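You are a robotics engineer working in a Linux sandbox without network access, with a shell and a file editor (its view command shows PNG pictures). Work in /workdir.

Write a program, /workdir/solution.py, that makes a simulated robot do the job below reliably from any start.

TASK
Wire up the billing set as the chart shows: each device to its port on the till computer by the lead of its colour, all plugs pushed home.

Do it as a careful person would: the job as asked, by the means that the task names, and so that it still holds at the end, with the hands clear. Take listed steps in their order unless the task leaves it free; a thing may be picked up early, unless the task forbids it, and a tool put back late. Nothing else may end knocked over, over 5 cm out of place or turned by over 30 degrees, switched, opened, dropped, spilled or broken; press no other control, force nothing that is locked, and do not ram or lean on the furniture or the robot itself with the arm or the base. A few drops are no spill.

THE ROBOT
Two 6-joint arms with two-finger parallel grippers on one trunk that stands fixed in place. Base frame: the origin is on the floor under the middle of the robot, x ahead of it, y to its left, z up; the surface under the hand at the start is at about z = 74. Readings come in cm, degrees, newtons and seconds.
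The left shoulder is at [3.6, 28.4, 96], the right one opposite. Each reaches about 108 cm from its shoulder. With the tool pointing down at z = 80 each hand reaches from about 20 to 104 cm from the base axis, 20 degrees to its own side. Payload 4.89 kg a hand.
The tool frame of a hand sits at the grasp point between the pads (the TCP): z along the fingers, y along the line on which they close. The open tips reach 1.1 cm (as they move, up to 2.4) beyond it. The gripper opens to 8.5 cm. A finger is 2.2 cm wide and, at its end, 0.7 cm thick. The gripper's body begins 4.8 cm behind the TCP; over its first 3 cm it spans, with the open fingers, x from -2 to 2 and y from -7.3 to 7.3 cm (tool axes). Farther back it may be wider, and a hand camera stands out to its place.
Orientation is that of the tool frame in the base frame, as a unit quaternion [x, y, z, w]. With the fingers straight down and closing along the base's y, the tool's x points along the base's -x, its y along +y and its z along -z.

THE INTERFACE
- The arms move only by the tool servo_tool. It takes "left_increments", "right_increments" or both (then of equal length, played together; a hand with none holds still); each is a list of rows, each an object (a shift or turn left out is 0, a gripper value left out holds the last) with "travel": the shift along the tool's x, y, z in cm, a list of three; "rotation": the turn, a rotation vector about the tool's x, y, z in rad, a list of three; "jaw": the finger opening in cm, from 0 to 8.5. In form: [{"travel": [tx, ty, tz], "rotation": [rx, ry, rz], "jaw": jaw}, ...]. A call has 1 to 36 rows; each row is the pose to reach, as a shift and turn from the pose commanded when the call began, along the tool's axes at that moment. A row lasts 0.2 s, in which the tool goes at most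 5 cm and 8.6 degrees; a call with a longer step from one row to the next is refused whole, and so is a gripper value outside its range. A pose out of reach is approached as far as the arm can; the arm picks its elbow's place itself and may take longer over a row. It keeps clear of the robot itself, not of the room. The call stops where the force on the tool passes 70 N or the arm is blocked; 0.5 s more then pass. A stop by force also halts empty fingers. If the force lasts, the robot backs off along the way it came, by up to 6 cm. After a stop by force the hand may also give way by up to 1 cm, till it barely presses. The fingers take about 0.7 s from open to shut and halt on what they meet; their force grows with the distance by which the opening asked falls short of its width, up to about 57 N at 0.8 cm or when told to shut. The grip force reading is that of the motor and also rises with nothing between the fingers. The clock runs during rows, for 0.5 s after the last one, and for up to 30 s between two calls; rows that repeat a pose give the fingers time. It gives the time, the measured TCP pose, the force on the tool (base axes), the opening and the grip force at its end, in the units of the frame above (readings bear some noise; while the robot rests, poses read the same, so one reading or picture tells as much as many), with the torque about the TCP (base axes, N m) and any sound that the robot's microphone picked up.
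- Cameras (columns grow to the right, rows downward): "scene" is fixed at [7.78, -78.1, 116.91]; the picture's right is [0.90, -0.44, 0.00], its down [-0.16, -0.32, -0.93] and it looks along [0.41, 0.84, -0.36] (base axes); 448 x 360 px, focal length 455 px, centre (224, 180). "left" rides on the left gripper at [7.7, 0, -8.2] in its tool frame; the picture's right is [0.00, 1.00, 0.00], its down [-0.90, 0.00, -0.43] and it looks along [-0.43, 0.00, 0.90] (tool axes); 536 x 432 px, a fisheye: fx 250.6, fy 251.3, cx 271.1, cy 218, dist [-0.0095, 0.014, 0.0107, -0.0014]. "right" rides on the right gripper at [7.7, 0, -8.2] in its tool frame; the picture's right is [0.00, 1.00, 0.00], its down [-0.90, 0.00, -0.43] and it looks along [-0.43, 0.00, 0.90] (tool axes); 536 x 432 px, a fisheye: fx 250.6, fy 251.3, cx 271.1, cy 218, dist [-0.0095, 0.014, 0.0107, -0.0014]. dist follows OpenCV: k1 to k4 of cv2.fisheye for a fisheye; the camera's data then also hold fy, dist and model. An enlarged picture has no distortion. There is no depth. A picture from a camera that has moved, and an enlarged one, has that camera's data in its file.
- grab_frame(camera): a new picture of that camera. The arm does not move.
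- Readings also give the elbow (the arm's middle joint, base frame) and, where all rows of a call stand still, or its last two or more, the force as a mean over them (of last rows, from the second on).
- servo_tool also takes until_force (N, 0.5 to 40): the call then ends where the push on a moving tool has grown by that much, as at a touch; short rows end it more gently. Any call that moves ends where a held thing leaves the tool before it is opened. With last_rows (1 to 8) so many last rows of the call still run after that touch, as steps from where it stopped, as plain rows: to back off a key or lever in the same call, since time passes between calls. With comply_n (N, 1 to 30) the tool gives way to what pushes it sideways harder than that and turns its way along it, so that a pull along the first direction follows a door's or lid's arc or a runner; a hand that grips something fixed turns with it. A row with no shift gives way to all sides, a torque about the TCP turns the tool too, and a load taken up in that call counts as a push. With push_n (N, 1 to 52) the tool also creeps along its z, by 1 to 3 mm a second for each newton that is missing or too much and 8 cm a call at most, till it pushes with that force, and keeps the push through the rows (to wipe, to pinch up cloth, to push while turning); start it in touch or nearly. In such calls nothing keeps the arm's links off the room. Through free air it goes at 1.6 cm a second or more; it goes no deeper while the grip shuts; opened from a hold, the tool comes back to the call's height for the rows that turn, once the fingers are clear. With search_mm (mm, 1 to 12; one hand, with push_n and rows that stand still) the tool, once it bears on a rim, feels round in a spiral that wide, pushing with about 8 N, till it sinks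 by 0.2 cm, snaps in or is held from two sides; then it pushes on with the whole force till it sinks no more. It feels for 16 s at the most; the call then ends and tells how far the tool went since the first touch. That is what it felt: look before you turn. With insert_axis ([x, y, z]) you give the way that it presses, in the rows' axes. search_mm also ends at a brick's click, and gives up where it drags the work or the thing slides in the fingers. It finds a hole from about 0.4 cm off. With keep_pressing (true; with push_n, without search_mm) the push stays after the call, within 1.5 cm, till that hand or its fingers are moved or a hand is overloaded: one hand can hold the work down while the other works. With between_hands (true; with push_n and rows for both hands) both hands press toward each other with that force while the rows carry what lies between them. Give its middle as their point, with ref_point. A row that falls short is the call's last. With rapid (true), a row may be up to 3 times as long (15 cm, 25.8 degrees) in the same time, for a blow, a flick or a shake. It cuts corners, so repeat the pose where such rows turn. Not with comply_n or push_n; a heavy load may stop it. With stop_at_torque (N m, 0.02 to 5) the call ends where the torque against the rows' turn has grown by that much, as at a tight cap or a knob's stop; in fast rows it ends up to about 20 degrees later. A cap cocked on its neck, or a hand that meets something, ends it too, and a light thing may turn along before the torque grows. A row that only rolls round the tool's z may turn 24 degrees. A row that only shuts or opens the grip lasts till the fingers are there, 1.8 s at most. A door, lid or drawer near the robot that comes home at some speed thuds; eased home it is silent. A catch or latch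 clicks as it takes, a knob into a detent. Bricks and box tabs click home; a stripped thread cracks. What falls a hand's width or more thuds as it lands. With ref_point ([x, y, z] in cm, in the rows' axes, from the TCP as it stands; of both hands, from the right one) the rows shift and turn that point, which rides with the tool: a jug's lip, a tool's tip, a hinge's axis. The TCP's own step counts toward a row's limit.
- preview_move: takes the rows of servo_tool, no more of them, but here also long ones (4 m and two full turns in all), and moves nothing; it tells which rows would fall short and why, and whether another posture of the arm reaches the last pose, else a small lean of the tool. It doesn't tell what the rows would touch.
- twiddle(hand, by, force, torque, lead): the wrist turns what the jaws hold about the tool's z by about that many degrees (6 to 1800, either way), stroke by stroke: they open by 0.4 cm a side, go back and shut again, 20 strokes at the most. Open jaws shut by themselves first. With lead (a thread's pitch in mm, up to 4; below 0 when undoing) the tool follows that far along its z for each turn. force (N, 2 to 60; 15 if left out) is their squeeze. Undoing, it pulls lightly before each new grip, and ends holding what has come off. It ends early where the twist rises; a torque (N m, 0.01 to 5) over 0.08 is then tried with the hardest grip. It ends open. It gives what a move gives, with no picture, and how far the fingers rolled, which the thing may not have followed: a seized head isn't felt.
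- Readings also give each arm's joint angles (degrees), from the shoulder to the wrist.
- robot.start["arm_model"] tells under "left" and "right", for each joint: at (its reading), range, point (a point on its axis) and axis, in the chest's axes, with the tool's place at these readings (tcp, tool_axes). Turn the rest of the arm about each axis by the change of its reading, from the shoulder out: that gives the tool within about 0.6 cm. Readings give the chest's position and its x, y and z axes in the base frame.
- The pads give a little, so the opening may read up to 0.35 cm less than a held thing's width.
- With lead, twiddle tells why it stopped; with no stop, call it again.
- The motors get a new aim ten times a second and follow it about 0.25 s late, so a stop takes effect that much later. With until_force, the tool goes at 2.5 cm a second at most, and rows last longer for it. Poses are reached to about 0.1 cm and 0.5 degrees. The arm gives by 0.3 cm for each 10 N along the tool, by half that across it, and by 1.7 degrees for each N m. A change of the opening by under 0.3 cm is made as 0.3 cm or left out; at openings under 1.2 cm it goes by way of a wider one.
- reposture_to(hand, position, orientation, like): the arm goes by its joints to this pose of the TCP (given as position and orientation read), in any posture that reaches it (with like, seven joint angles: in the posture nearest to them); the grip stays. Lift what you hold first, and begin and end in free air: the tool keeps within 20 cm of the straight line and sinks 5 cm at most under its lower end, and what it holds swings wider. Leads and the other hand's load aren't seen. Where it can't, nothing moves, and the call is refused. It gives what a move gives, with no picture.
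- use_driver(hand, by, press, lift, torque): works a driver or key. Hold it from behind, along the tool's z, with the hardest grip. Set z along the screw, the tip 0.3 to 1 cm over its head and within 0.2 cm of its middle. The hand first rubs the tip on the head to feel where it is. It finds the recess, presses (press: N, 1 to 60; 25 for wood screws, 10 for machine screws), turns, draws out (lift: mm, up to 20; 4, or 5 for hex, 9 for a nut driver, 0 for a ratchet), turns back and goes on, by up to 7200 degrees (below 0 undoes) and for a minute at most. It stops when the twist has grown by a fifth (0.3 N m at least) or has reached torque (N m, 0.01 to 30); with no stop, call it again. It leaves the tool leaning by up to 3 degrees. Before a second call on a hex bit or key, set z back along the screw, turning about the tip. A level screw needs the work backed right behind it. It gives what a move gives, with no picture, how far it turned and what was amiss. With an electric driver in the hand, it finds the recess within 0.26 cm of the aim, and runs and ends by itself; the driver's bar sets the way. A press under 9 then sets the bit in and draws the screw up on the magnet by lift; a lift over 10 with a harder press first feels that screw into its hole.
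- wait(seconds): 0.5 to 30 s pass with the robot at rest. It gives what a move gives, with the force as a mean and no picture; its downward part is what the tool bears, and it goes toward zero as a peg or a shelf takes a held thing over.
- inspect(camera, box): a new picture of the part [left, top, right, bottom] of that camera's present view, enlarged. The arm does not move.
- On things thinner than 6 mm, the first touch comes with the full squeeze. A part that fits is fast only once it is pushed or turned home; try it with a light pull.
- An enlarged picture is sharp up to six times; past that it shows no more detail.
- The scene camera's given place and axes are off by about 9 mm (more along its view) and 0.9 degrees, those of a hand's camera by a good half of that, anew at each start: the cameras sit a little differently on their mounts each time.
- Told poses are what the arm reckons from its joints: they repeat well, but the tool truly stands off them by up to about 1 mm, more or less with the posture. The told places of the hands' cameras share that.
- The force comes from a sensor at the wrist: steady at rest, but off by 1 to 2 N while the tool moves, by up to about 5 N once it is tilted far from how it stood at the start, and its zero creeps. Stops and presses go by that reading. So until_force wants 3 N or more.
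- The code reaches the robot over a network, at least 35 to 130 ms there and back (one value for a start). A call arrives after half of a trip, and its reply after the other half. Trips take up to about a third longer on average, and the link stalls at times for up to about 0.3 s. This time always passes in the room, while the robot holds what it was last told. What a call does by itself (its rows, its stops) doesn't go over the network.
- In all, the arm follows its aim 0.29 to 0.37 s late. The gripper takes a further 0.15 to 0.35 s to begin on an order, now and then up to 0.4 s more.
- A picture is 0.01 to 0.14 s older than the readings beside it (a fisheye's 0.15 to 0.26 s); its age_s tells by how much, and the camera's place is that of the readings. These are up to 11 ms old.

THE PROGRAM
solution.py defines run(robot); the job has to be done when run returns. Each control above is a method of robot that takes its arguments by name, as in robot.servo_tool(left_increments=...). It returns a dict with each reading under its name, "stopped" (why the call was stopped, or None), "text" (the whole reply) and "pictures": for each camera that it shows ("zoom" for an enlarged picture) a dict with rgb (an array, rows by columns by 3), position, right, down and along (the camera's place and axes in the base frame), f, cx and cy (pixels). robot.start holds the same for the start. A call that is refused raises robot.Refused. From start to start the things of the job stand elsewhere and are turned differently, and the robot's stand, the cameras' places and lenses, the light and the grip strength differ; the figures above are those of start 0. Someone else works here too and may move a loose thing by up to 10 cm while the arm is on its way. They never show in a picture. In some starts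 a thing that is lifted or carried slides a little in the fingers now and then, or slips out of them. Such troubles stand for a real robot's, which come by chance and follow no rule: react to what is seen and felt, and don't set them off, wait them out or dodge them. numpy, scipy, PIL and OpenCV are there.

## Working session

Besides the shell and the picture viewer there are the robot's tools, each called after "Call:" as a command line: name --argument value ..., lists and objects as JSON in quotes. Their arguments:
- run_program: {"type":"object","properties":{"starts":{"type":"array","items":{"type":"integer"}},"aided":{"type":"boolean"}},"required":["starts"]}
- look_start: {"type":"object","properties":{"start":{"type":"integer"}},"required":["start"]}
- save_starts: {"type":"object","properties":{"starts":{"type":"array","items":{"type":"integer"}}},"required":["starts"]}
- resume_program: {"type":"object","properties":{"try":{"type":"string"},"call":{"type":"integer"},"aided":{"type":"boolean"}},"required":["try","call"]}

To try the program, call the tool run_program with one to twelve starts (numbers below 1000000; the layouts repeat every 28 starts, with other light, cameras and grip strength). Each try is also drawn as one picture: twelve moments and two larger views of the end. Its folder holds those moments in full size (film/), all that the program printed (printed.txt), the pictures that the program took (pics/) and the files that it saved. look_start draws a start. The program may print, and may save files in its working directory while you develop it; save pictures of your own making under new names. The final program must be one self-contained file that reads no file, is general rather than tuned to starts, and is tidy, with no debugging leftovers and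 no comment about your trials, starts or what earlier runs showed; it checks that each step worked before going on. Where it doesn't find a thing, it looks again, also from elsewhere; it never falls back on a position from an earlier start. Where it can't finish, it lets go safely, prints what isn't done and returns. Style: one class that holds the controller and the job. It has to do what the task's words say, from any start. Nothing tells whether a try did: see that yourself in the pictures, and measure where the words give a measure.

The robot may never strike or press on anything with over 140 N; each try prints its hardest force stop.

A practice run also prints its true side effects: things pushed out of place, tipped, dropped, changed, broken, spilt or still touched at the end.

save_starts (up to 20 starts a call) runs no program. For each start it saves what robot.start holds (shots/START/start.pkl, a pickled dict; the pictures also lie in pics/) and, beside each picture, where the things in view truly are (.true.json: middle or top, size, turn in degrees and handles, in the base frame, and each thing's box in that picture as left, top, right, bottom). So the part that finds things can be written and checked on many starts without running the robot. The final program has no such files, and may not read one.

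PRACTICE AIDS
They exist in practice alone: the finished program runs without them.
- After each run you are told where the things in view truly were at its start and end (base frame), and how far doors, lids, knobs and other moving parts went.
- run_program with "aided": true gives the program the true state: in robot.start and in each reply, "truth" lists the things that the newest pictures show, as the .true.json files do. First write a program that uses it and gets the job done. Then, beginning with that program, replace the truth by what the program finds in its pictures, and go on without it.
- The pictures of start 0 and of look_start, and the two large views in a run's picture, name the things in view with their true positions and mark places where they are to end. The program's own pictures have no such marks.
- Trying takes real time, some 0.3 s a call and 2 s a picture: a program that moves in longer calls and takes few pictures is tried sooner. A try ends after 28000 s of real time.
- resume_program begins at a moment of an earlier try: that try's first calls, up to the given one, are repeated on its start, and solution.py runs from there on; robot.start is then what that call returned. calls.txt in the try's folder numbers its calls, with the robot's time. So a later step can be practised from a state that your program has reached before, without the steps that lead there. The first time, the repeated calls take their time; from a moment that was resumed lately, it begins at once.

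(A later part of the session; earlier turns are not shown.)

```bash
cd /workdir && md5sum solution.py final_v11.py && ls src runs | tail -60 && grep 'LAY ANEW' runs/044_*/log.txt | cut -c1-250; wc -l src/*.py final_v11.py
```

```text
2a4cbea1445933a760a4fca401c4d779  solution.py
2a4cbea1445933a760a4fca401c4d779  final_v11.py
034_start123
034_start126
034_start127
034_start129
034_start131
034_start135
034_start142
034_start144
034_start145
034_start146
034_start157
035_start157
036_start157
037_start0
038_start160
038_start161
038_start162
038_start163
038_start164
038_start165
038_start166
038_start167
038_start168
038_start169
038_start170
038_start171
039_start112
039_start119
039_start160
040_start172
040_start173
040_start174
040_start175
040_start176
040_start177
040_start178
040_start179
040_start180
040_start181
040_start182
040_start185
041_start185
042_start185
043_start185
044_start101
044_start129
044_start157
044_start17
044_start185
044_start45
044_start73

src:
a_head.py
b_table.py
b_ugrip.py
b_vhold.py
c_core.py
d_job.py
z_dev.py
runs/044_start101/log.txt:[195 291s] LAY ANEW green right [44.46 22.19 90.  ] 0.00 False
runs/044_start129/log.txt:[192 262s] LAY ANEW green right [44.36 18.24 90.  ] 0.00 False
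runs/044_start129/log.txt:[228 327s] LAY ANEW green right [44.36 18.24 90.  ] 0.00 False
runs/044_start157/log.txt:[204 310s] LAY ANEW green right [44.38 18.17 90.  ] 0.00 False
runs/044_start17/log.txt:[199 287s] LAY ANEW green right [44.54 22.24 90.  ] 0.00 False
runs/044_start185/log.txt:[193 264s] LAY ANEW green right [44.38 18.23 90.  ] 0.00 False
runs/044_start73/log.txt:[198 281s] LAY ANEW green right [44.5  18.21 90.  ] 0.00 False
   280 src/a_head.py
   147 src/b_table.py
   168 src/b_ugrip.py
   126 src/b_vhold.py
   248 src/c_core.py
   861 src/d_job.py
    61 src/z_dev.py
  1761 final_v11.py
  3652 total
```

```bash
cd /workdir && sed -n 1,470p src/d_job.py
```

```text
    # ----- the leads on the table -----

    def look_down(self, spots):
        """Views of the table from above, from {hand: (ahead, left)} of the middle of the counter."""
        goals = {hand: (located(self.counter, 95, (ahead - 7.5, left, 0)), tool_axes(0, 0))
                 for hand, (ahead, left) in spots.items()}
        self.convey(goals, jaws=dict.fromkeys(spots, 8.5), step=4, hold=2)
        return [self.look(hand, located(self.counter, TABLE_Z, (ahead - 11, left, 0)), 35)
                for hand, (ahead, left) in spots.items()]

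    def survey(self, shift):
        """Look down on the counter with both cameras."""
        self.read_table(self.look_down({hand: (shift[0], shift[1] + SIDE[hand] * 17 - 3) for hand in HANDS}))

    def read_table(self, views):
        """Work out from a left and a right view where each lead lies, and which others lie on it."""
        self.grid = grid = table_grid(self.counter[:2] - (31, 38), self.counter[:2] + (8, 34.5))
        eyes = [view["eye"] for view in views]
        left, right = (lead_masks(view, grid) for view in views)
        on_left = grid[..., 1] > np.mean(eyes, axis=0)[1]
        masks = {colour: np.where(on_left, left[colour], right[colour]) for colour in COLOURS}
        self.note_plugs(masks, eyes)
        self.courses, self.covers = {}, dict.fromkeys(COLOURS, ())
        for colour, plugs in self.plugs.items():
            seated = self.seats(colour)
            while len(plugs + seated) < 2:
                bulk = cv2.blur(masks[colour], (15, 15))
                start = (plugs + seated + [grid.reshape(-1, 3)[bulk.argmax()]])[0]
                guess = guess_plug(masks, grid, colour, start)
                self.note("guess", colour, guess)
                if guess is None:
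                    break
                plugs.append(guess)
            plugs.sort(key=lambda place: -place[1])
            if len(plugs + seated) == 2:
                self.courses[colour] = trace_cable(masks, grid, colour, *plugs, *seated)
                self.covers[colour] = covered_by(masks, grid, colour, self.courses[colour])

    def note_plugs(self, masks, eyes):
        """Note the loose plugs that these masks of the leads show."""
        self.masks = masks
        for colour in COLOURS:
            self.others[colour] = other_leads(masks, colour)
            loose = [place for place in find_plugs(masks[colour], self.grid, colour, eyes)
                     if clearance(located(place, LYING_Z, [[0, 0, 0]]), self.blocks()) > 0]
            self.plugs[colour] = loose[:len(self.open_ends(colour))]

    def look_for(self, colour, hand, expected):
        """Where the loose plug lies of the lead that the other hand holds.

        If it doesn't show, the place where it was expected is given, and noted as one to avoid.
        """
        side = SIDE[hand]
        left = side * max(side * expected[1], side * self.aim[OTHER[hand]][0][1] + HANDS_APART + 3)
        left = min(left, self.counter[1] + 30)
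        view, = self.look_down({hand: (0, left - self.counter[1])})
        masks, seen = lead_masks(view, self.grid), abs(self.grid[..., 1] - left) < 18
        self.note_plugs({other: np.where(seen, masks[other], self.masks[other] * (other != colour))
                         for other in COLOURS}, [view["eye"]])
        self.note("look for", colour, hand, self.plugs[colour], expected)
        if not self.plugs[colour]:
            self.missed.append(expected)
        return (self.plugs[colour] + [expected])[0]

    def loop(self, colour):
        """The course of a lead between its sockets, as it lies or as it is going to."""
        if colour in self.courses and not self.open_ends(colour):
            return self.courses[colour]
        return loop_between([self.socket(colour, end) for end in ENDS])

    def wired(self):
        return [colour for colour in COLOURS if colour in self.places and not self.open_ends(colour)]

    def loops_over(self, colour):
        """The wired leads that lie on this one."""
        return [other for other in self.covers[colour] if other in self.wired()]

    def near_loop(self, place, loops, margin=0.0):
        """Whether the fingers might catch one of these leads' loops at a place."""
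        axis = located(place, 0, patch_points((-0.3, 0.6, 1.5), [0]))
        return any(distance_to(self.loop(other), axis) < 1.6 + margin for other in loops)

    def on_counter(self, place):
        return -25 < place[0] - self.counter[0] < 0 and -30 < place[1] - self.counter[1] < 31

    # ----- planning -----

    def room(self, hand, place, width, side=0):
        """How much the housings and the arm's own base leave to spare for taking something at a place."""
        place, width = gripped(place, width, side)
        position, axes = grasp_pose(place, 0.35, UPRIGHT if side else TILT)
        wrist = (position - 27 * axes[:, 2])[:2] - ARM_BASE[hand]
        yaw = wrap(place[2])
        if np.linalg.norm(wrist) > 85 or abs(yaw - bearing(wrist)) > 160 or abs(yaw) > 175:
            return -5.0
        return min((np.linalg.norm(wrist) - 28.5) / 2,
                   clearance(position + gripper_points(width + GAPE) @ axes.T, self.blocks()) - 0.4)

    def snag(self, colour, place, width, side=0, margin=0.0):
        """How much the other leads hinder a grasp at a place, and whether one has failed there."""
        plugs = [(plug, plug_block(other)) for other, places in self.plugs.items() for plug in places
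                 if other != colour or np.linalg.norm((plug - place)[:2]) > 1.5]
        crowd = crowding(self.others[colour], self.grid, place, width + margin)
        buried = overlaid(self.others[colour], self.grid, place, width + margin)
        missed = any(np.linalg.norm((place - other)[:2]) < 1.5 + margin for other in self.missed)
        barred = (clearance(finger_points(*gripped(place, width, side)), plugs) < 0.05 + margin
                  or (width == CABLE and crowd > 0.1))
        looped = self.near_loop(place, self.wired(), margin)
        return TOO_AWKWARD * (barred or buried or missed or looped) + min(crowd, 1.5)

    def hindrance(self, colour, hand, plug, margin=0.0):
        """How much hinders a hand in taking a plug, with this much room to spare."""
        width = PLUG[colour].width
        lack = margin - self.room(hand, plug, width)
        return (self.snag(colour, plug, width, 0, margin) + (lack > 0) * (TOO_AWKWARD + min(lack, 4))
                + max(-SIDE[hand] * plug[1], 0) / 15)

    def prospect(self, colour, hand, plug):
        """The hindrance at a place that a plug has yet to be drawn to, and may miss a little."""
        return 0.85 * self.hindrance(colour, hand, plug) + 0.15 * self.hindrance(colour, hand, plug, 1.2)

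    def snarl(self, colour, plugs, loops):
        """How badly a lead with these loose plugs would be caught, once wired, on the loops over it.

        It can be drawn out from under them, unless a plug lies within one.
        """
        within = any(depth_in(self.loop(other), plug) > 0 for other in loops for plug in plugs)
        if len(plugs) == 2 and not within:
            return 0.0
        sockets = [self.socket(colour, end)[1] for end in ENDS]
        ends = [plug[1] for plug in plugs + self.seats(colour)]
        strands = [self.socket(other, end)[1] for other in loops for end in ENDS]
        crossed = [y for y in strands if min(ends) - 2 < y < max(ends) + 2]
        detour = 2 * (np.ptp(sockets + crossed) - np.ptp(sockets))
        return len(loops) + detour / 10 + 2 * TOO_AWKWARD * (np.ptp(sockets) + detour > TAUT)

    def haul_plan(self, colour, hand, holds, here, lift=5):
        """Where a hand had best haul one of the plugs {hand: place} for the other one to be free.

        The hand is here, and this high. Gives the cost, the hand's new place and height (None if it
        is to stay), and where the other plug lies then.
        """
        other, loops = OTHER[hand], self.loops_over(colour)
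        plug = holds[other]
        lifts_loop = self.near_loop(holds[hand], loops, 10)
        heights = [height for height in HAUL_REACH if height > lift - 2]
        best = (np.inf, None, None, plug)
        if apart({hand: here, other: plug}):
            cost = self.hindrance(colour, other, plug) + self.snarl(colour, [holds[hand], plug], loops)
            best = (cost, None, None, plug)
        for depth, out, height in itertools.product(range(8, 27, 3), range(16, 38, 3), heights):
            spot = located(self.counter, 0, (-depth, SIDE[hand] * out, 0))
            far = drawn_along(plug, here, spot, HAUL_REACH[heights[0]], 3)
            far = drawn_along(far, spot, spot, HAUL_REACH[height])
            spot[2] = bearing(spot - far)
            cost = (0.5 + np.linalg.norm((spot - here)[:2]) / 15 + np.linalg.norm((far - plug)[:2]) / 6
                    + height / (6 if lifts_loop else 40) + max(height - 21, 0) / 6
                    + 2 * max(self.counter[0] - far[0] - 26, 0))
            shoved = SIDE[hand] * (plug[1] - far[1]) > 0.5
            if (cost < best[0] and not shoved and apart({hand: spot, other: far}, 3)
                    and self.room(hand, spot, 2) > 0.5):
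                cost += self.prospect(colour, other, far) + self.snarl(colour, [holds[hand], far], loops)
                best = min(best, (cost, spot, height, far), key=lambda plan: plan[0])
        return best

    def grasps(self, colour):
        """How awkward it is to take a lead's loose plugs, which hand takes which, and which hands begin."""
        plugs = self.plugs[colour]
        snarl = self.snarl(colour, plugs, self.loops_over(colour))
        if len(plugs) == 1:
            options = [(self.hindrance(colour, hand, plugs[0]) + snarl
                        + 2 * (self.end_for(colour, hand) == "device" and hand != DEVICE_HAND[colour]),
                        {hand: plugs[0]}, (hand,)) for hand in HANDS]
        else:
            holds = dict(zip(HANDS, plugs))
            costs = {hand: self.hindrance(colour, hand, plug) for hand, plug in holds.items()}
            options = [(sum(costs.values()) + snarl if apart(holds) else np.inf, holds, HANDS)]
            for hand, cost in costs.items():
                worthwhile = cost < min(options[0][0], TOO_AWKWARD)
                haul = self.haul_plan(colour, hand, holds, holds[hand])[0] if worthwhile else np.inf
                options.append((cost + 1 + min(haul, TOO_AWKWARD), holds, (hand,)))
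        return min(options, key=lambda option: option[0])

    def end_for(self, colour, hand):
        """The end of a lead that this hand is to plug in."""
        return self.open_ends(colour)[0 if hand == DEVICE_HAND[colour] else -1]

    def order_cost(self, order, cramped):
        """How awkward it is to wire the leads in this order, as each one's loop falls on the later ones.

        A lead should come early if it lies on others, far back or cramped, and at once if it is half wired.
        """
        cost = 0.0
        for k, colour in enumerate(order):
            plugs = self.plugs[colour]
            points = self.courses[colour][::20] if colour in self.courses else plugs
            loops = self.loops_over(colour) + [
                other for other in order[:k] if any(depth_in(self.loop(other), spot) > 0 for spot in points)]
            depth = self.counter[0] - np.mean(plugs, axis=0)[0]
            cost += (min(self.snarl(colour, plugs, loops) / 2, 4) + len(loops) * (0.5 + 2.5 * cramped[colour])
                     + 2 * sum(self.near_loop(plug, order[:k], 0.8) for plug in plugs)
                     + 8 * len(set(self.covers[colour]) & set(order[k:]))
                     + k * (10 * (len(self.open_ends(colour)) == 1) - 0.15 * depth))
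        return cost

    def next_lead(self):
        """The lead to begin with in the best order; the reader's has to wait for the printer to move."""
        ready = [colour for colour in COLOURS if self.plugs[colour] and colour in self.places]
        waiting = self.printer_excess() > 0.8
        cramped = {colour: any(max(self.room(hand, plug, PLUG[colour].width) for hand in HANDS) < 0
                               for plug in self.plugs[colour]) for colour in ready}
        orders = [order for order in itertools.permutations(ready) if order]
        if waiting and "red" in ready:
            orders = [order for order in orders
                      if order[0] != "red" and "blue" not in order[order.index("red"):]]
        best = min(orders, key=lambda order: 3 * self.setbacks[order[0]] + self.order_cost(order, cramped),
                   default=[None])
        self.note("order", "".join(str(c)[0] for c in best), {c[0]: "".join(o[0] for o in v) for c, v in self.covers.items() if v})  # dev
        return best[0]

    def tug_holds(self, colour):
        """Ways to take a lead: the effort, the hand, the place, width and side, and how far along it is."""
        course = self.courses[colour]
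        arc = arc_lengths(course)
        holds = [(plug, PLUG[colour].width, side, length)
                 for plug, length in zip(self.plugs[colour], (0, arc[-1])) for side in (0, 1, -1)]
        for k in np.searchsorted(arc, np.arange(6, arc[-1] - 7, 2.5)):
            yaw = bearing(course[k - 6] - course[k + 6])
            holds += [(np.array([*course[k, :2], wrap(yaw + turn)]), CABLE, 0, arc[k]) for turn in (0, 180)]
        for (place, width, side, length), hand in itertools.product(holds, HANDS):
            effort = (self.snag(colour, place, width, side) + 2 * (width == CABLE) + 2.5 * abs(side)
                      + abs(wrap(place[2] - 90 * side)) / 60 + max(-SIDE[hand] * place[1], 0) / 5)
            if effort < TOO_AWKWARD and self.room(hand, place, width, side) > 0:
                yield effort, hand, place, width, side, length

    def awkwardness(self, colour, plugs, rate):
        """How awkwardly a lead lies with these loose plugs.

        If it lies stretched across the counter, one free plug is enough to haul the other by.
        """
        snarl = self.snarl(colour, plugs, self.loops_over(colour)) / len(plugs) ** 2
        if len(plugs) == 1:
            return min(rate(colour, hand, plugs[0]) for hand in HANDS) + snarl
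        holds = dict(zip(HANDS, sorted(plugs, key=lambda plug: -plug[1])))
        best, worst = sorted(rate(colour, *hold) for hold in holds.items())
        stretched = holds["left"][1] - holds["right"][1] > 34
        return best + (worst / 4 if stretched else worst + TOO_AWKWARD * (not apart(holds))) + snarl

    def tug_result(self, colour, place, target, length):
        """How awkward a lead is left, and how much disorder is made, by drawing it from a place to a target.

        The place lies this far along the lead.
        """
        course, plugs = self.courses[colour], self.plugs[colour]
        whole, path = arc_lengths(course)[-1], np.linspace(place, target, 20)[3:]
        ends = [drawn_along(end, place, target, part, give) for end, part, give in
                zip([*plugs, course[-1]], (length, whole - length), (2, 2 if len(plugs) == 2 else np.inf))]
        slack = max(whole - np.linalg.norm((ends[0] - ends[1])[:2]), 0)
        taut = len(plugs) == 1 and (ends.pop() != course[-1]).any()
        moved = [end for end, plug in zip(ends, plugs) if (end != plug).any()]
        if (taut or not all(map(self.on_counter, moved))
                or any(distance_to(self.loop(other), path) < 1.8 for other in self.wired())):
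            return np.inf, np.inf
        crossed = sum(distance_to(self.courses[other], path) < 0.8 for other in set(self.courses) - {colour})
        disorder = crossed * (1 + max(place[0] - target[0], 0) / 2) + slack * (len(plugs) - 1) / 5
        return self.awkwardness(colour, ends, self.prospect), disorder

    def tug_plans(self, colour):
        """Ways to draw a lead a short way to where its plugs are freer, the best first.

        Each is its cost, the hand, the place, width and side of what that takes, and the place to draw it to.
        """
        plans, wanted = [], self.awkwardness(colour, self.plugs[colour], self.hindrance) - 3
        holds = sorted(self.tug_holds(colour), key=lambda hold: hold[0]) if colour in self.courses else []
        for effort, hand, place, width, side, length in holds:
            least = min([plan[0] + 2 for plan in plans], default=np.inf)
            for distance, way in itertools.product((3, 5, 7, 10, 14, 19, 25, 32), range(0, 360, 20)):
                target, cost = place + distance * heading(way), effort + distance / 3
                if width != CABLE:
                    target[2] = bearing(target - self.courses[colour][0 if length else -1])
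                if cost < least and self.on_counter(target) and self.room(hand, target, width, side) > 0.3:
                    result, trouble = self.tug_result(colour, place, target, length)
                    if result < wanted and cost + result + trouble < least:
                        least = cost + result + trouble
                        plans.append((least, hand, place, width, side, target))
        return sorted(plans, key=lambda plan: plan[0])

    # ----- taking and leaving -----

    def take(self, colour, holds, width, side=0):
        """Close the hands on a lead at {hand: place}, on its plugs or, if that thin, its cable."""
        cable = width == CABLE
        tilt = UPRIGHT if cable or side else TILT
        goals, openings = {}, {}
        for hand, place in holds.items():
            spot, span = gripped(place, width, side)
            goals[hand], openings[hand] = raised(grasp_pose(spot, 0, tilt), 11), span + GAPE
        failed = [hand for hand, pose in goals.items() if not self.reaches(hand, pose, raised(pose, -11))]
        if failed: self.note("NO REACH", failed, holds)  # dev
        if failed or not self.move(goals, openings, hold=2):
            self.missed += [holds[hand] for hand in failed or holds]
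            return False
        places = {}
        for hand, place in holds.items():
            places[hand], crowd = self.look_closely(hand, colour, place, width, side)
            if places[hand] is None:
                self.note("NOT SEEN CLOSE", hand, colour, place)
                self.missed.append(place)
                return False
            height = 0.08 if cable else 0.45 if side else 0.6 if crowd > 0.1 else 0.33
            goals[hand] = grasp_pose(gripped(places[hand], width, side)[0], height, tilt)
        self.move({hand: raised(pose, 2) for hand, pose in goals.items()}, hold=0)
        if not self.move(goals, step=0.5, until_force=10):
            failed = [max(goals, key=lambda hand: self.force(hand)[2])]
        if all(self.pose(hand)[0][2] < pose[0][2] + 0.25 for hand, pose in goals.items()):
            self.shut(goals)
            expected, tolerance = (3.45, 0.85) if side else (width, 0.25 if cable else 0.14)
            failed = [hand for hand in goals if abs(self.width(hand) - expected) > tolerance]
        if failed or max(self.pose(hand)[0][2] for hand in goals) > 76.9: self.note("grasp", colour, failed, {hand: (self.width(hand), self.pose(hand)[0][2]) for hand in goals})  # dev
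        if failed:
            on_edge = [hand for hand in failed
                       if not cable and not side and abs(self.width(hand) - PLUG[colour].thickness) < 0.12]
            self.missed += [places[hand] for hand in failed if hand not in on_edge]
            for hand in on_edge:
                self.turn_over(colour, hand, places[hand])
            self.release(openings)
        elif not cable and not side:
            for hand, place in places.items():
                self.square_grip(hand, colour, np.r_[place[:2], TABLE_Z + PLUG[colour].thickness / 2])
        return not failed

    def square_grip(self, hand, colour, middle):
        """Note how a plug sits that was just taken with its middle here.

        If a bend in its cable stands it on its nose, it is taken anew with the tool at that slope.
        """
        pitch = resting_pitch(self.note_grip(hand, colour, middle), self.grips[hand], colour)
        if pitch > -16:
            return
        (position, axes), width = self.aim[hand], PLUG[colour].width
        turn = Rotation.from_rotvec(np.radians(-pitch) * hand_axes(axes)[:, 1]).as_matrix()
        rise = nose_rise(colour, pitch)
        position, axes = middle + rise * UP + turn @ (position - middle), turn @ axes
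        self.note("ON NOSE", hand, colour, pitch)
        if (clearance(position + gripper_points(width + 0.6) @ axes.T, self.blocks()) < 1
                or not self.reaches(hand, (position, axes))):
            self.grips[hand] += (0, 0, rise, pitch)
            return
        self.move({hand: self.aim[hand]}, {hand: width + 0.6}, hold=3, touching=True)
        self.move({hand: (position, axes)}, step=0.5, hold=2, until_force=10)
        self.shut([hand])
        if hand in self.grips:
            self.note_grip(hand, colour, middle + rise * UP)
        else:
            self.release({hand: width + GAPE})

    def turn_over(self, colour, hand, place):
        """Tip a plug that was taken as it lay on its side over to where there is room, and let go of it."""
        upright, middle = raised(self.aim[hand], 2.2), located(place, LYING_Z + 2.2, [0, 0, 0])
        self.rolls[colour] += 1
        way = (-1) ** self.rolls[colour]
        for roll in (58 * way, 44 * way, -58 * way, -44 * way) if self.rolls[colour] < 4 else ():
            turn = Rotation.from_rotvec(np.radians(roll) * heading(place[2])).as_matrix()
            position, axes = middle + turn @ (upright[0] - middle), turn @ upright[1]
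            if (clearance(position + gripper_points(2.5) @ axes.T, self.blocks()) > 1
                    and self.reaches(hand, upright, (position, axes))):
                self.note("TURN OVER", colour, hand, roll)
                self.move({hand: upright}, step=1, hold=0)
                self.move({hand: (position, axes)}, step=0.5, until_force=8)
                self.move({hand: self.aim[hand]}, {hand: PLUG[colour].width + 0.8}, hold=3, touching=True)
                self.move({hand: self.shifted(hand, -3 * self.aim[hand][1][:, 2])}, step=1, hold=0)
                self.move({hand: raised(upright, 4)}, step=1)
                return
        self.missed.append(place)

    def look_closely(self, hand, colour, place, width, side):
        """The exact place of the plug or cable under a hand, or None, and how crowded it is there."""
        view = self.look(hand, located(place, LYING_Z, [0, 0, 0]), 19)
        grid = table_grid(place[:2] - 6, place[:2] + 6)
        masks = lead_masks(view, grid)
        found = (find_cable(masks[colour], grid, place) if width == CABLE else
                 [align_front(masks[colour], grid, seen, colour, view["eye"])
                  for seen in find_plugs(masks[colour], grid, colour, [view["eye"]])])
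        others = other_leads(masks, colour)
        for seen in found:
            same = np.linalg.norm((seen - place)[:2]) < 1.8 and abs(wrap(seen[2] - place[2])) < 25
            if same and self.room(hand, seen, width, side) > -0.3 and not overlaid(others, grid, seen, width):
                return seen, crowding(others, grid, seen, width)
        return None, 0.0

    def shut(self, hands):
        self.move({hand: self.aim[hand] for hand in hands}, dict.fromkeys(hands, 0.0), hold=3, touching=True)

    def note_grip(self, hand, colour, middle):
        """Remember where in the hand a plug sits, and how far off the camera reads that; gives its view."""
        position, axes = self.pose(hand)
        view = self.look(hand, middle, 18)
        self.grips[hand] = grip = np.r_[(middle - position) @ hand_axes(axes) * (1, 0, 1), 0]
        self.misreadings[hand].append(fit_grip([view], grip, colour) - grip)
        self.note("ref", hand, colour, self.misreadings[hand][-1][2:])
        return view

    def follow_grip(self, hand, views, colour, tolerance):
        """Tell whether the tip of a held plug has slid by more than this, and note how it sits then."""
        expected = self.grips[hand] * (1, 0, 1, 1) + np.median(self.misreadings[hand], axis=0)
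        seen = fit_grip(views, expected, colour)
        _, _, rise, pitch = seen - expected
        tip_rise = rise + (BODY / 2 + PLUG[colour].tip) * np.radians(pitch)
        slid = abs(tip_rise) > tolerance or abs(pitch) > 40 * tolerance
        if slid:
            self.grips[hand] = self.grips[hand] + seen - expected
        self.grips[hand][1] = 0.7 * np.mean([held_aside(view, seen, colour) for view in views])
        self.note("SLID" if slid else "grip", hand, colour, (seen - expected)[2:], self.grips[hand][1])  # dev
        return slid

    def release(self, openings):
        """Open the hands by so much and lift them off."""
        for hand in openings:
            self.grips.pop(hand, None)
        self.move({hand: self.aim[hand] for hand in openings}, openings, hold=2, touching=True)
        self.move({hand: raised(self.aim[hand], 2) for hand in openings}, step=1, hold=0)
        poses = {hand: self.at_height(hand, 90) for hand in openings}
        self.convey({hand: (position - hand_axes(axes)[:, 0], axes)
                     for hand, (position, axes) in poses.items()})

    def tug(self, colour):
        """Draw a lead across the table to where its plugs can be taken; tells whether that was tried."""
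        for _, hand, place, width, side, target in self.tug_plans(colour):
            (start, span), (end, _) = gripped(place, width, side), gripped(target, width, side)
            self.make_way(OTHER[hand], start, end)
            if self.reaches(hand, grasp_pose(start, 0), grasp_pose(end, 0)):
                break
        else:
            return False
        self.note("tug", colour, hand, place, width, side, target)
        if self.take(colour, {hand: place}, width, side):
            position, axes = self.aim[hand]
            self.move({hand: (position + 1.8 * UP, axes)}, step=1, hold=0)
            drawn = position + np.r_[(end - start)[:2], 1.8], level_axes(end[2] - start[2]) @ axes
            self.move({hand: drawn}, step=0.5, hold=0, until_force=5)
            self.move({hand: self.at_height(hand, position[2] + 0.2)}, step=0.5, until_force=6)
            self.release({hand: span + GAPE})
        return True

    def haul(self, hand, spot, height):
        """Draw a lead along by the plug in a hand, to a spot and up to a height there.

        From high up the hand comes down a little again, for the other plug to lie flat.
        """
        self.make_way(OTHER[hand])
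        pose = grasp_pose(spot, 0)
        for lift in (max(self.lift_of(hand), 5), height):
            if not self.convey({hand: raised(pose, lift)}, until_force=5):
                break
        if self.lift_of(hand) > 22:
            self.convey({hand: raised(self.aim[hand], 20 - self.lift_of(hand))})

    def lay_anew(self, colour, hand):
        """Lift a lead right off the table by the plug in a hand, and pay it out where its far plug is free.

        That plug touches down a little beyond its place, so that it is drawn flat. Gives the place,
        or None if this couldn't be done.
        """
        other, yaw, start = OTHER[hand], SIDE[hand] * 90, self.aim[hand]

        def spot(far, reach):
            return np.r_[(far + reach * heading(yaw))[:2], yaw]

        def cost(far):
```

```bash
cd /workdir && sed -n 470,861p src/d_job.py
```

```text
        def cost(far):
            cramped = self.room(hand, spot(far, HAUL_REACH[17]), 2) < 0.5
            return (self.prospect(colour, other, far) + TOO_AWKWARD * cramped
                    + area_under(self.others[colour], self.grid, far, (-8, 8), 2.5))

        far = min((np.array([self.counter[0] - depth, self.counter[1] - SIDE[hand] * out, -yaw])
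                   for depth in range(12, 25) for out in range(2, 16, 2)), key=cost)
        path = [raised(start, DANGLING - self.lift_of(hand))] + [
            raised(grasp_pose(spot(far, reach), 0), height)
            for height, reach in ((DANGLING, -5), (40, 5), (30, 24), (17, HAUL_REACH[17]))]
        self.make_way(other, path[1][0])
        self.note("LAY ANEW", colour, hand, far, cost(far), self.reaches(hand, *path))
        if cost(far) >= TOO_AWKWARD or not self.reaches(hand, *path):
            return None
        if not all(hand in self.grips and self.convey({hand: pose}, until_force=5) for pose in path):
            self.convey({hand: start})
            return None
        self.covers[colour] = ()
        return far

    def fetch(self, colour, holds):
        """With one of the plugs {hand: place} in hand, haul the other free; tells whether that was taken."""
        hand, = self.grips
        other, width, hauls = OTHER[hand], PLUG[colour].width, 0
        self.convey({hand: self.at_height(hand, max(self.aim[hand][0][2], LOW_Z)),
                     other: self.at_height(other, max(self.aim[other][0][2], 95))})
        for _ in range(6):
            plug = holds[other] = self.look_for(colour, other, holds[other])
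            if hand not in self.grips:
                break
            here, lift = self.aim[hand][0], self.lift_of(hand)
            cost, spot, height, far = self.haul_plan(colour, hand, holds, here, lift)
            self.note("haul", colour, hand, cost, spot, height, far)
            if spot is not None and hauls < 4:
                holds[other], hauls = far, hauls + 1
                self.haul(hand, spot, height)
            elif cost >= 2 * TOO_AWKWARD or self.room(other, plug, width) < -0.2:
                break
            elif self.take(colour, {other: plug}, width):
                return True
            elif cost >= TOO_AWKWARD:
                break
        return False

    def fetch_anew(self, colour, holds):
        """Lay out a lead whose far plug couldn't be hauled free, and try for that plug again."""
        hand, = self.grips
        far = self.lay_anew(colour, hand)
        if far is None or hand not in self.grips:
            return False
        holds[OTHER[hand]] = far
        return self.fetch(colour, holds)

    def pick_up(self, colour, holds, first):
        """Take a lead's loose plugs {hand: place}, with these hands first, and lift it.

        A plug that slips out is fetched again, and so is one that sat askew and was laid down for it.
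        If the second plug can't be had, the first is laid down; only after several such setbacks
        is it kept, to be plugged in by itself.
        """
        if len(first) == 1:
            self.make_way(OTHER[first[0]], holds[first[0]])
        if not self.take(colour, {hand: holds[hand] for hand in first}, PLUG[colour].width):
            return
        for rounds_left in (3, 2, 1, 0):
            complete = len(self.grips) in (0, len(holds)) or self.fetch(colour, holds)
            if not complete and self.grips:
                complete = self.fetch_anew(colour, holds)
            if not complete and self.grips and self.setbacks[colour] < 2:
                hand, = self.grips
                self.lay_down(colour, hand, holds[OTHER[hand]])
            if self.grips:
                self.lift_out(colour, list(holds.values()))
            hand = next((hand for hand in self.grips if self.askew(colour, hand)), None)
            if hand and len(self.grips) == len(holds) and rounds_left and self.retakes[colour] < 2:
                self.retakes[colour] += 1
                self.note("RETAKE", colour, hand)
                far = self.aim[OTHER[hand]][0] if len(holds) == 2 else None
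                holds[hand] = self.lay_down(colour, hand, far)
            if not complete or len(self.grips) in (0, len(holds)):
                break

    def askew(self, colour, hand):
        """Whether the plug in a hand didn't lie flat on the table when it was taken."""
        _, _, rise, pitch = self.misreadings[hand][-1]
        pitch = max(abs(pitch), abs(self.grips[hand][3]))
        return abs(rise) > 0.35 or pitch > 5 or self.width(hand) > PLUG[colour].width + 0.06

    def lay_down(self, colour, hand, far=None):
        """Put the plug that a hand holds on a free spot of the table nearby, and give that spot.

        If the far place of the other plug is given, a spot is preferred where the lead comes to lie straight.
        """
        here, width = self.aim[hand][0], PLUG[colour].width
        yaw = bearing(hand_axes(self.aim[hand][1])[:, 0])
        costs = {(*here[:2], yaw): np.inf}
        for x, y in itertools.product(here[0] + np.arange(-14, 15), here[1] + np.arange(-14, 15)):
            spot = np.array([x, y, yaw if far is None else bearing((x, y) - far[:2])])
            slack = 0 if far is None else TAUT - 1 - np.linalg.norm((spot - far)[:2])
            inside = self.on_counter(spot) and x > self.counter[0] - 22
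            if slack >= 0 and inside and self.room(hand, spot, width) > 2:
                costs[tuple(spot)] = (np.linalg.norm((spot - here)[:2]) + 2 * slack
                                      + 4 * self.snag(colour, spot, width, 0, 1)
                                      + 15 * area_under(self.others[colour], self.grid, spot, (-6, 3), 1.5))
        spot = np.array(min(costs, key=costs.get))
        self.note("LAY DOWN", colour, hand, self.grips[hand], spot, min(costs.values()))
        self.convey({hand: raised(grasp_pose(spot, 0), 4)}, until_force=8)
        self.set_down(hand)
        return spot

    def set_down(self, hand):
        """Lower what a hand holds onto the table, and let go of it."""
        self.move({hand: self.at_height(hand, TABLE_Z + FINGERTIP + 0.4)}, step=0.5, until_force=4)
        self.release({hand: self.width(hand) + GAPE})

    def lift_out(self, colour, plugs):
        """Lift the lead that was taken at these places, and draw it out from under the wired ones."""
        loops = [other for other in self.loops_over(colour)
                 if distance_to(self.loop(other), np.linspace(plugs[0], plugs[-1], 40)) < 1.5]
        self.note("lift", colour, self.covers[colour], self.snarl(colour, plugs, loops))
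        poses = {hand: self.at_height(hand, max(self.aim[hand][0][2], LOW_Z)) for hand in self.grips}
        self.convey(poses)
        if len(self.grips) == 2 and loops and not self.snarl(colour, plugs, loops):
            clear = min([self.loop(other)[:, 0].min() - 5 for other in loops] + [self.counter[0] - 20])
            clear = max(clear, 26, self.counter[0] - 27)
            x = {hand: min(self.aim[hand][0][0], clear) for hand in HANDS}
            half = np.sqrt(TAUT ** 2 - (x["left"] - x["right"]) ** 2) / 2
            across = bearing((x["left"] - x["right"], 2 * half))
            middle = np.clip(np.mean([self.aim[hand][0][1] for hand in HANDS]),
                             0.9 * (26 - x["right"]), 0.9 * (x["left"] - 26))
            drawn = {hand: (np.array([x[hand], middle + SIDE[hand] * half, LOW_Z]),
                            tool_axes(across + 90 * (SIDE[hand] - 1), TILT)) for hand in HANDS}
            if self.convey(drawn, until_force=5):
                poses, self.covers[colour] = drawn, ()
        if self.grips:
            front = min(place[0] for place in self.places.values()) - 8
            self.convey({hand: (np.array([min(position[0], front), position[1], CARRYING_Z]), axes)
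                         for hand, (position, axes) in poses.items() if hand in self.grips})

    # ----- plugging -----

    def present(self, colour, end, hand):
        """Bring a hand's plug over the place before a socket, and the other hand out of its way."""
        socket, other = self.socket(colour, end), OTHER[hand]
        aside = self.parked(other)
        if other in self.grips:
            spread = max(27, np.ptp([self.socket(colour, either)[1] for either in ENDS]))
            position = np.array([self.counter[0] - 10, socket[1] + SIDE[other] * spread, CARRYING_Z])
            aside = position, tool_axes(0, TILT)
        self.convey({hand: raised(plugging_pose(socket, self.grips[hand], 7), 6.5), other: aside})

    def sight(self, colour, end, hand, gap, reach):
        """Hold the plug's tip this far before its socket and look for that within reach.

        Gives the view (None if the hand didn't get there) and whether it shows the socket.
        """
        socket, gap = self.socket(colour, end), gap + PLUG[colour].tip
        if hand in self.grips:
            self.move({hand: plugging_pose(socket, self.grips[hand], gap)}, step=0.5, hold=2, until_force=12)
        if hand not in self.grips or self.reading["stopped"]:
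            return None, False
        view = self.look(hand, located(socket, SOCKET_Z, [-gap / 2 - 1.4, 0, 0]), 18)
        score, place = find_rim(view, socket, colour, reach)
        shade = label_shade(view, place)
        label = min(COLOURS, key=lambda other: np.linalg.norm(shade - self.shades[hand][other]))
        self.note("RIM" if score < 0.6 or label != colour else "rim", colour, end, score, label, (place - socket)[:2])  # dev
        found = score > 0.3 and label == colour
        if found:
            self.set_socket(colour, end, place)
        return view, found

    def approach(self, colour, end, hand):
        """Bring a plug right before its socket, even if that has moved; tells whether it is there."""
        for _ in range(2):
            self.present(colour, end, hand)
            far, found = self.sight(colour, end, hand, 3.5, 1.5)
            near, found = self.sight(colour, end, hand, 1.3, 0.5) if found else (None, False)
            if near and (self.follow_grip(hand, [far, near], colour, 0.22) or found):
                return True
            if hand not in self.grips or not self.find_again(hand, colour, end) or hand not in self.grips:
                break
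        return False

    def back_off(self, colour, end, hand):
        """Draw a plug back from its socket and see anew where both are; tells whether it came free."""
        self.move({hand: self.shifted(hand, -1.5 * heading(self.socket(colour, end)[2]))}, step=0.5)
        near, found = self.sight(colour, end, hand, 1.3, 1.2)
        far, again = self.sight(colour, end, hand, 2.8, 0.5 if found else 1.2) if near else (None, False)
        if far and (found or again):
            self.follow_grip(hand, [far, near], colour, 0.12)
            return True
        return False

    def push(self, colour, end, hand, gap):
        """Push the plug in from this gap, and note it as filling the socket if it snaps home or sticks there.

        If it bears on the rim, the hole is felt for. If it jams, it is let go to right itself and is
        pushed again. A device slides back to the rail behind it first; after a long way it is drawn out.
        """
        socket = self.socket(colour, end)
        ahead = heading(socket[2])
        home, axes = plugging_pose(socket, self.grips[hand], 0)
        if not self.move({hand: (home - gap * ahead, axes)}, step=1, hold=2):
            return
        rest = self.force(hand)
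        self.trace = []  # dev
        snapped, way = self.press(hand, ahead, rest)
        stuck, slid = False, max(way - gap + 0.5, 0)
        if not snapped and hand in self.grips:
            self.move({hand: self.aim[hand]}, touching=True, push_n=48, search_mm=5,
                      insert_axis=(ahead @ axes).tolist())
            snapped, self.aim[hand] = self.heard_snap(), self.pose(hand)
            self.trace.append(f"SEARCH {(self.pose(hand)[0] - home) @ level_axes(socket[2])} {self.reading.get('heard')} {(self.reading['stopped'] or '')[28:50]}")  # dev
        if not snapped and hand in self.grips:
            self.move({hand: self.shifted(hand, -0.6 * ahead)}, step=0.25, hold=2, touching=True)
            stuck = (self.force(hand) - rest) @ ahead > 3
            self.trace.append(f"PULL {(self.force(hand) - rest) @ ahead:.1f}")  # dev
        if stuck:
            self.move({hand: self.pose(hand)}, {hand: PLUG[colour].width + 0.5}, hold=3, touching=True)
            self.shut([hand])
            snapped = self.press(hand, ahead, rest)[0]
        self.note("push" if snapped else "PUSH FAILED", colour, end, " ".join(self.trace))
        self.set_socket(colour, end, socket + slid * ahead)
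        if snapped or stuck:
            self.filled[colour, end] = snapped
        if snapped and slid > 3.5:
            self.draw_aside(colour, end, hand, (3 - slid) * ahead)

    def press(self, hand, ahead, rest):
        """Go ahead in short steps, till the force has grown from its rest to the most it may.

        Once the plug snaps, that is only enough to bring it to the bottom of its socket.
        Gives whether it snapped, and how far the hand went before it met firm resistance.
        """
        start, (position, axes) = self.pose(hand)[0], self.aim[hand]
        load, most, snapped, moved, way = 0.0, 39.0, False, True, 0.0
        while moved and load < most and (position - start) @ ahead < 13 and hand in self.grips:
            position = position + (0.45 if load < 6 else 0.25) * ahead
            moved = self.move({hand: (position, axes)}, step=0.25, touching=True)
            load = (rest - self.force(hand)) @ ahead
            if self.heard_snap():
                snapped, most = True, min(max(load + 5, 16), most)
            if load < 12:
                way = (self.pose(hand)[0] - start) @ ahead
            self.trace.append(f"{(self.pose(hand)[0] - start) @ ahead:.1f}:{load:.0f}{'*' * self.heard_snap()}")  # dev
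        self.move({hand: self.pose(hand)}, touching=True)
        return snapped, way

    def heard_snap(self):
        return "snap" in str(self.reading.get("heard"))

    def draw_aside(self, colour, end, hand, shift):
        """Slide a device over the table by the seated plug that a hand holds."""
        self.move({hand: self.shifted(hand, shift)}, step=0.25, touching=True)
        self.set_socket(colour, end, self.socket(colour, end) + shift)

    def leave(self, colour, end, hand):
        """Let go of a seated plug; the printer is first drawn aside by it if the reader needs room."""
        excess = self.printer_excess()
        if (colour, end) == ("blue", "device") and self.filled[colour, end] and excess > 0.3:
            self.draw_aside(colour, end, hand, min(excess, 2.5) * heading(self.places[colour][2] + 90))
        self.release({hand: PLUG[colour].width + 0.8})

    def plug_in(self, colour, end, hand):
        """Put the plug that a hand holds into a socket; if that fails twice, the plug is laid down.

        One that neither snaps home nor comes free again is left in the socket, to be checked.
        """
        for _ in range(2 * self.approach(colour, end, hand)):
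            _, _, up, pitch = self.grips[hand]
            if not (-3.0 < up < -1.3 and -22 < pitch < 16):
                break
            self.push(colour, end, hand, PLUG[colour].tip + 0.5)
            if (colour, end) in self.filled or not self.back_off(colour, end, hand):
                self.filled.setdefault((colour, end), False)
                self.leave(colour, end, hand)
                return
        if hand in self.grips:
            self.lay_down(colour, hand)

    def take_seated(self, colour, end, hand, gap):
        """Close a hand on a plug that sticks in its socket, this far from home."""
        place, width = self.seat_of(colour, end, gap), PLUG[colour].width
        position, axes = grasp_pose(place, SOCKET_Z - TABLE_Z - 0.3)
        self.move({hand: (position + (-3, 0, 12), axes), OTHER[hand]: self.parked(OTHER[hand])},
                  {hand: width + GAPE})
        if self.move({hand: (position + (-0.4, 0, 2.5), axes)}, step=0.5, until_force=8):
            if self.move({hand: (position, axes)}, step=0.5, until_force=8):
                self.shut([hand])
        self.note("take seated", colour, end, gap, self.width(hand))
        if abs(self.width(hand) - width) > 0.2:
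            self.release({hand: width + 0.8})
            return False
        self.note_grip(hand, colour, np.r_[place[:2], SOCKET_Z])
        return True

    def wire(self, colour):
        """One go at a lead: free it, or take its loose plugs and put them in."""
        awkward, holds, first = self.grasps(colour)
        self.note("plan", colour, awkward, first)
        if awkward >= TOO_AWKWARD and self.tug(colour):
            self.setbacks[colour] += 0.3
            return
        if all(self.room(hand, holds[hand], PLUG[colour].width) > 0 for hand in first):
            self.pick_up(colour, holds, first)
        for hand in (DEVICE_HAND[colour], OTHER[DEVICE_HAND[colour]]):
            if hand in self.grips:
                self.plug_in(colour, self.end_for(colour, hand), hand)
        if self.open_ends(colour):
            self.setbacks[colour] += 1

    def check(self, colour, end):
        """See whether a plug is home; one that isn't is pushed again or counted as loose."""
        hand, snapped, best = DEVICE_HAND[colour], self.filled[colour, end], (0.0, 0.0)
        for yaw in (0, 22, -22):
            socket = self.socket(colour, end)
            target = located(socket, LABEL_Z, [0, 0, 0])
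            pose = viewpoint(target, 21, socket[2] + yaw, 16)
            self.move({hand: pose, OTHER[hand]: self.parked(OTHER[hand])}, {hand: 8.5}, hold=2)
            view = self.look(hand, target - (1, 0, 1), 12)
            contrast, place = find_labels(view, socket, (1.5, 1.5), {colour: 0}, self.shades[hand], (0,))
            place, misfit = fit_labels(view, place, {colour: 0})
            place[2] = socket[2]
            score, gap = plug_gap(view, place, colour)
            rim = find_rim(view, place, colour, 0.3)[0]
            self.note("check" if contrast > 0.2 and misfit < 0.08 and score > 0.3 and gap < 0.3 and rim < 0.5 else "CHECK", colour, end, place - socket, contrast, misfit, rim, score, gap)
            if contrast < 0.1 or misfit > 0.08:
                continue
            if rim > 0.85:
                del self.filled[colour, end]
                return False
            if score > 0.25 and gap < (0.3 if snapped else 0.1):
                self.filled[colour, end] = True
                return True
            self.set_socket(colour, end, place)
            best = max(best, (score, gap))
        if snapped and best[0] <= 0.25:
            return True
        del self.filled[colour, end]
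        self.repushes[colour, end] += 1
        if self.take_seated(colour, end, hand, best[1]):
            self.push(colour, end, hand, best[1])
            self.filled.setdefault((colour, end), False)
            self.leave(colour, end, hand)
        return False

    def work(self):
        """Wire one lead after another, till all plugs are seen to be home."""
        self.find_counter()
        for hand in HANDS:
            self.calibrate(hand)
        shifts = itertools.cycle(((3, 6), (-3, -6), (0, 0)))
        shift = (0, 0)
        for _ in range(30):
            self.find_set()
            complete = len(self.filled) == len(COLOURS) * len(ENDS)
            doubtful = [key for key, sure in self.filled.items()
                        if (complete or not sure) and self.repushes[key] < 3]
            if not all(self.check(*key) for key in sorted(doubtful, key=lambda key: -self.socket(*key)[1])):
                continue
            if complete:
                return True
            if self.printer_excess() > 0.8 and self.filled.get(("blue", "device")):
                if self.take_seated("blue", "device", "left", 0):
                    self.leave("blue", "device", "left")
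            self.survey(shift)
            colour = self.next_lead()
            if colour:
                self.wire(colour)
            if not colour or self.open_ends(colour):
                shift = next(shifts)
        return False

    def run(self):
        """Do the job, take the hands away, and tell what is left undone."""
        try:
            checked = self.work()
        except Exception as error:
            checked = False
            self.note("CRASH", traceback.format_exc())
            print(f"Stopped: {error}")
        for hand in HANDS:
            if hand in self.grips:
                self.set_down(hand)
        self.move({hand: self.at_height(hand, 102) for hand in HANDS})
        self.move({hand: self.parked(hand) for hand in HANDS})
        undone = [key for key in itertools.product(COLOURS, ENDS) if not self.filled.get(key)]
        for colour, end in undone:
            where = DEVICE[colour] if end == "device" else end
            print(f"Not done: the {colour} lead is not home in the {where}.")
        if not checked and not undone:
            print("Not done: some plugs could not be seen to be home.")
```

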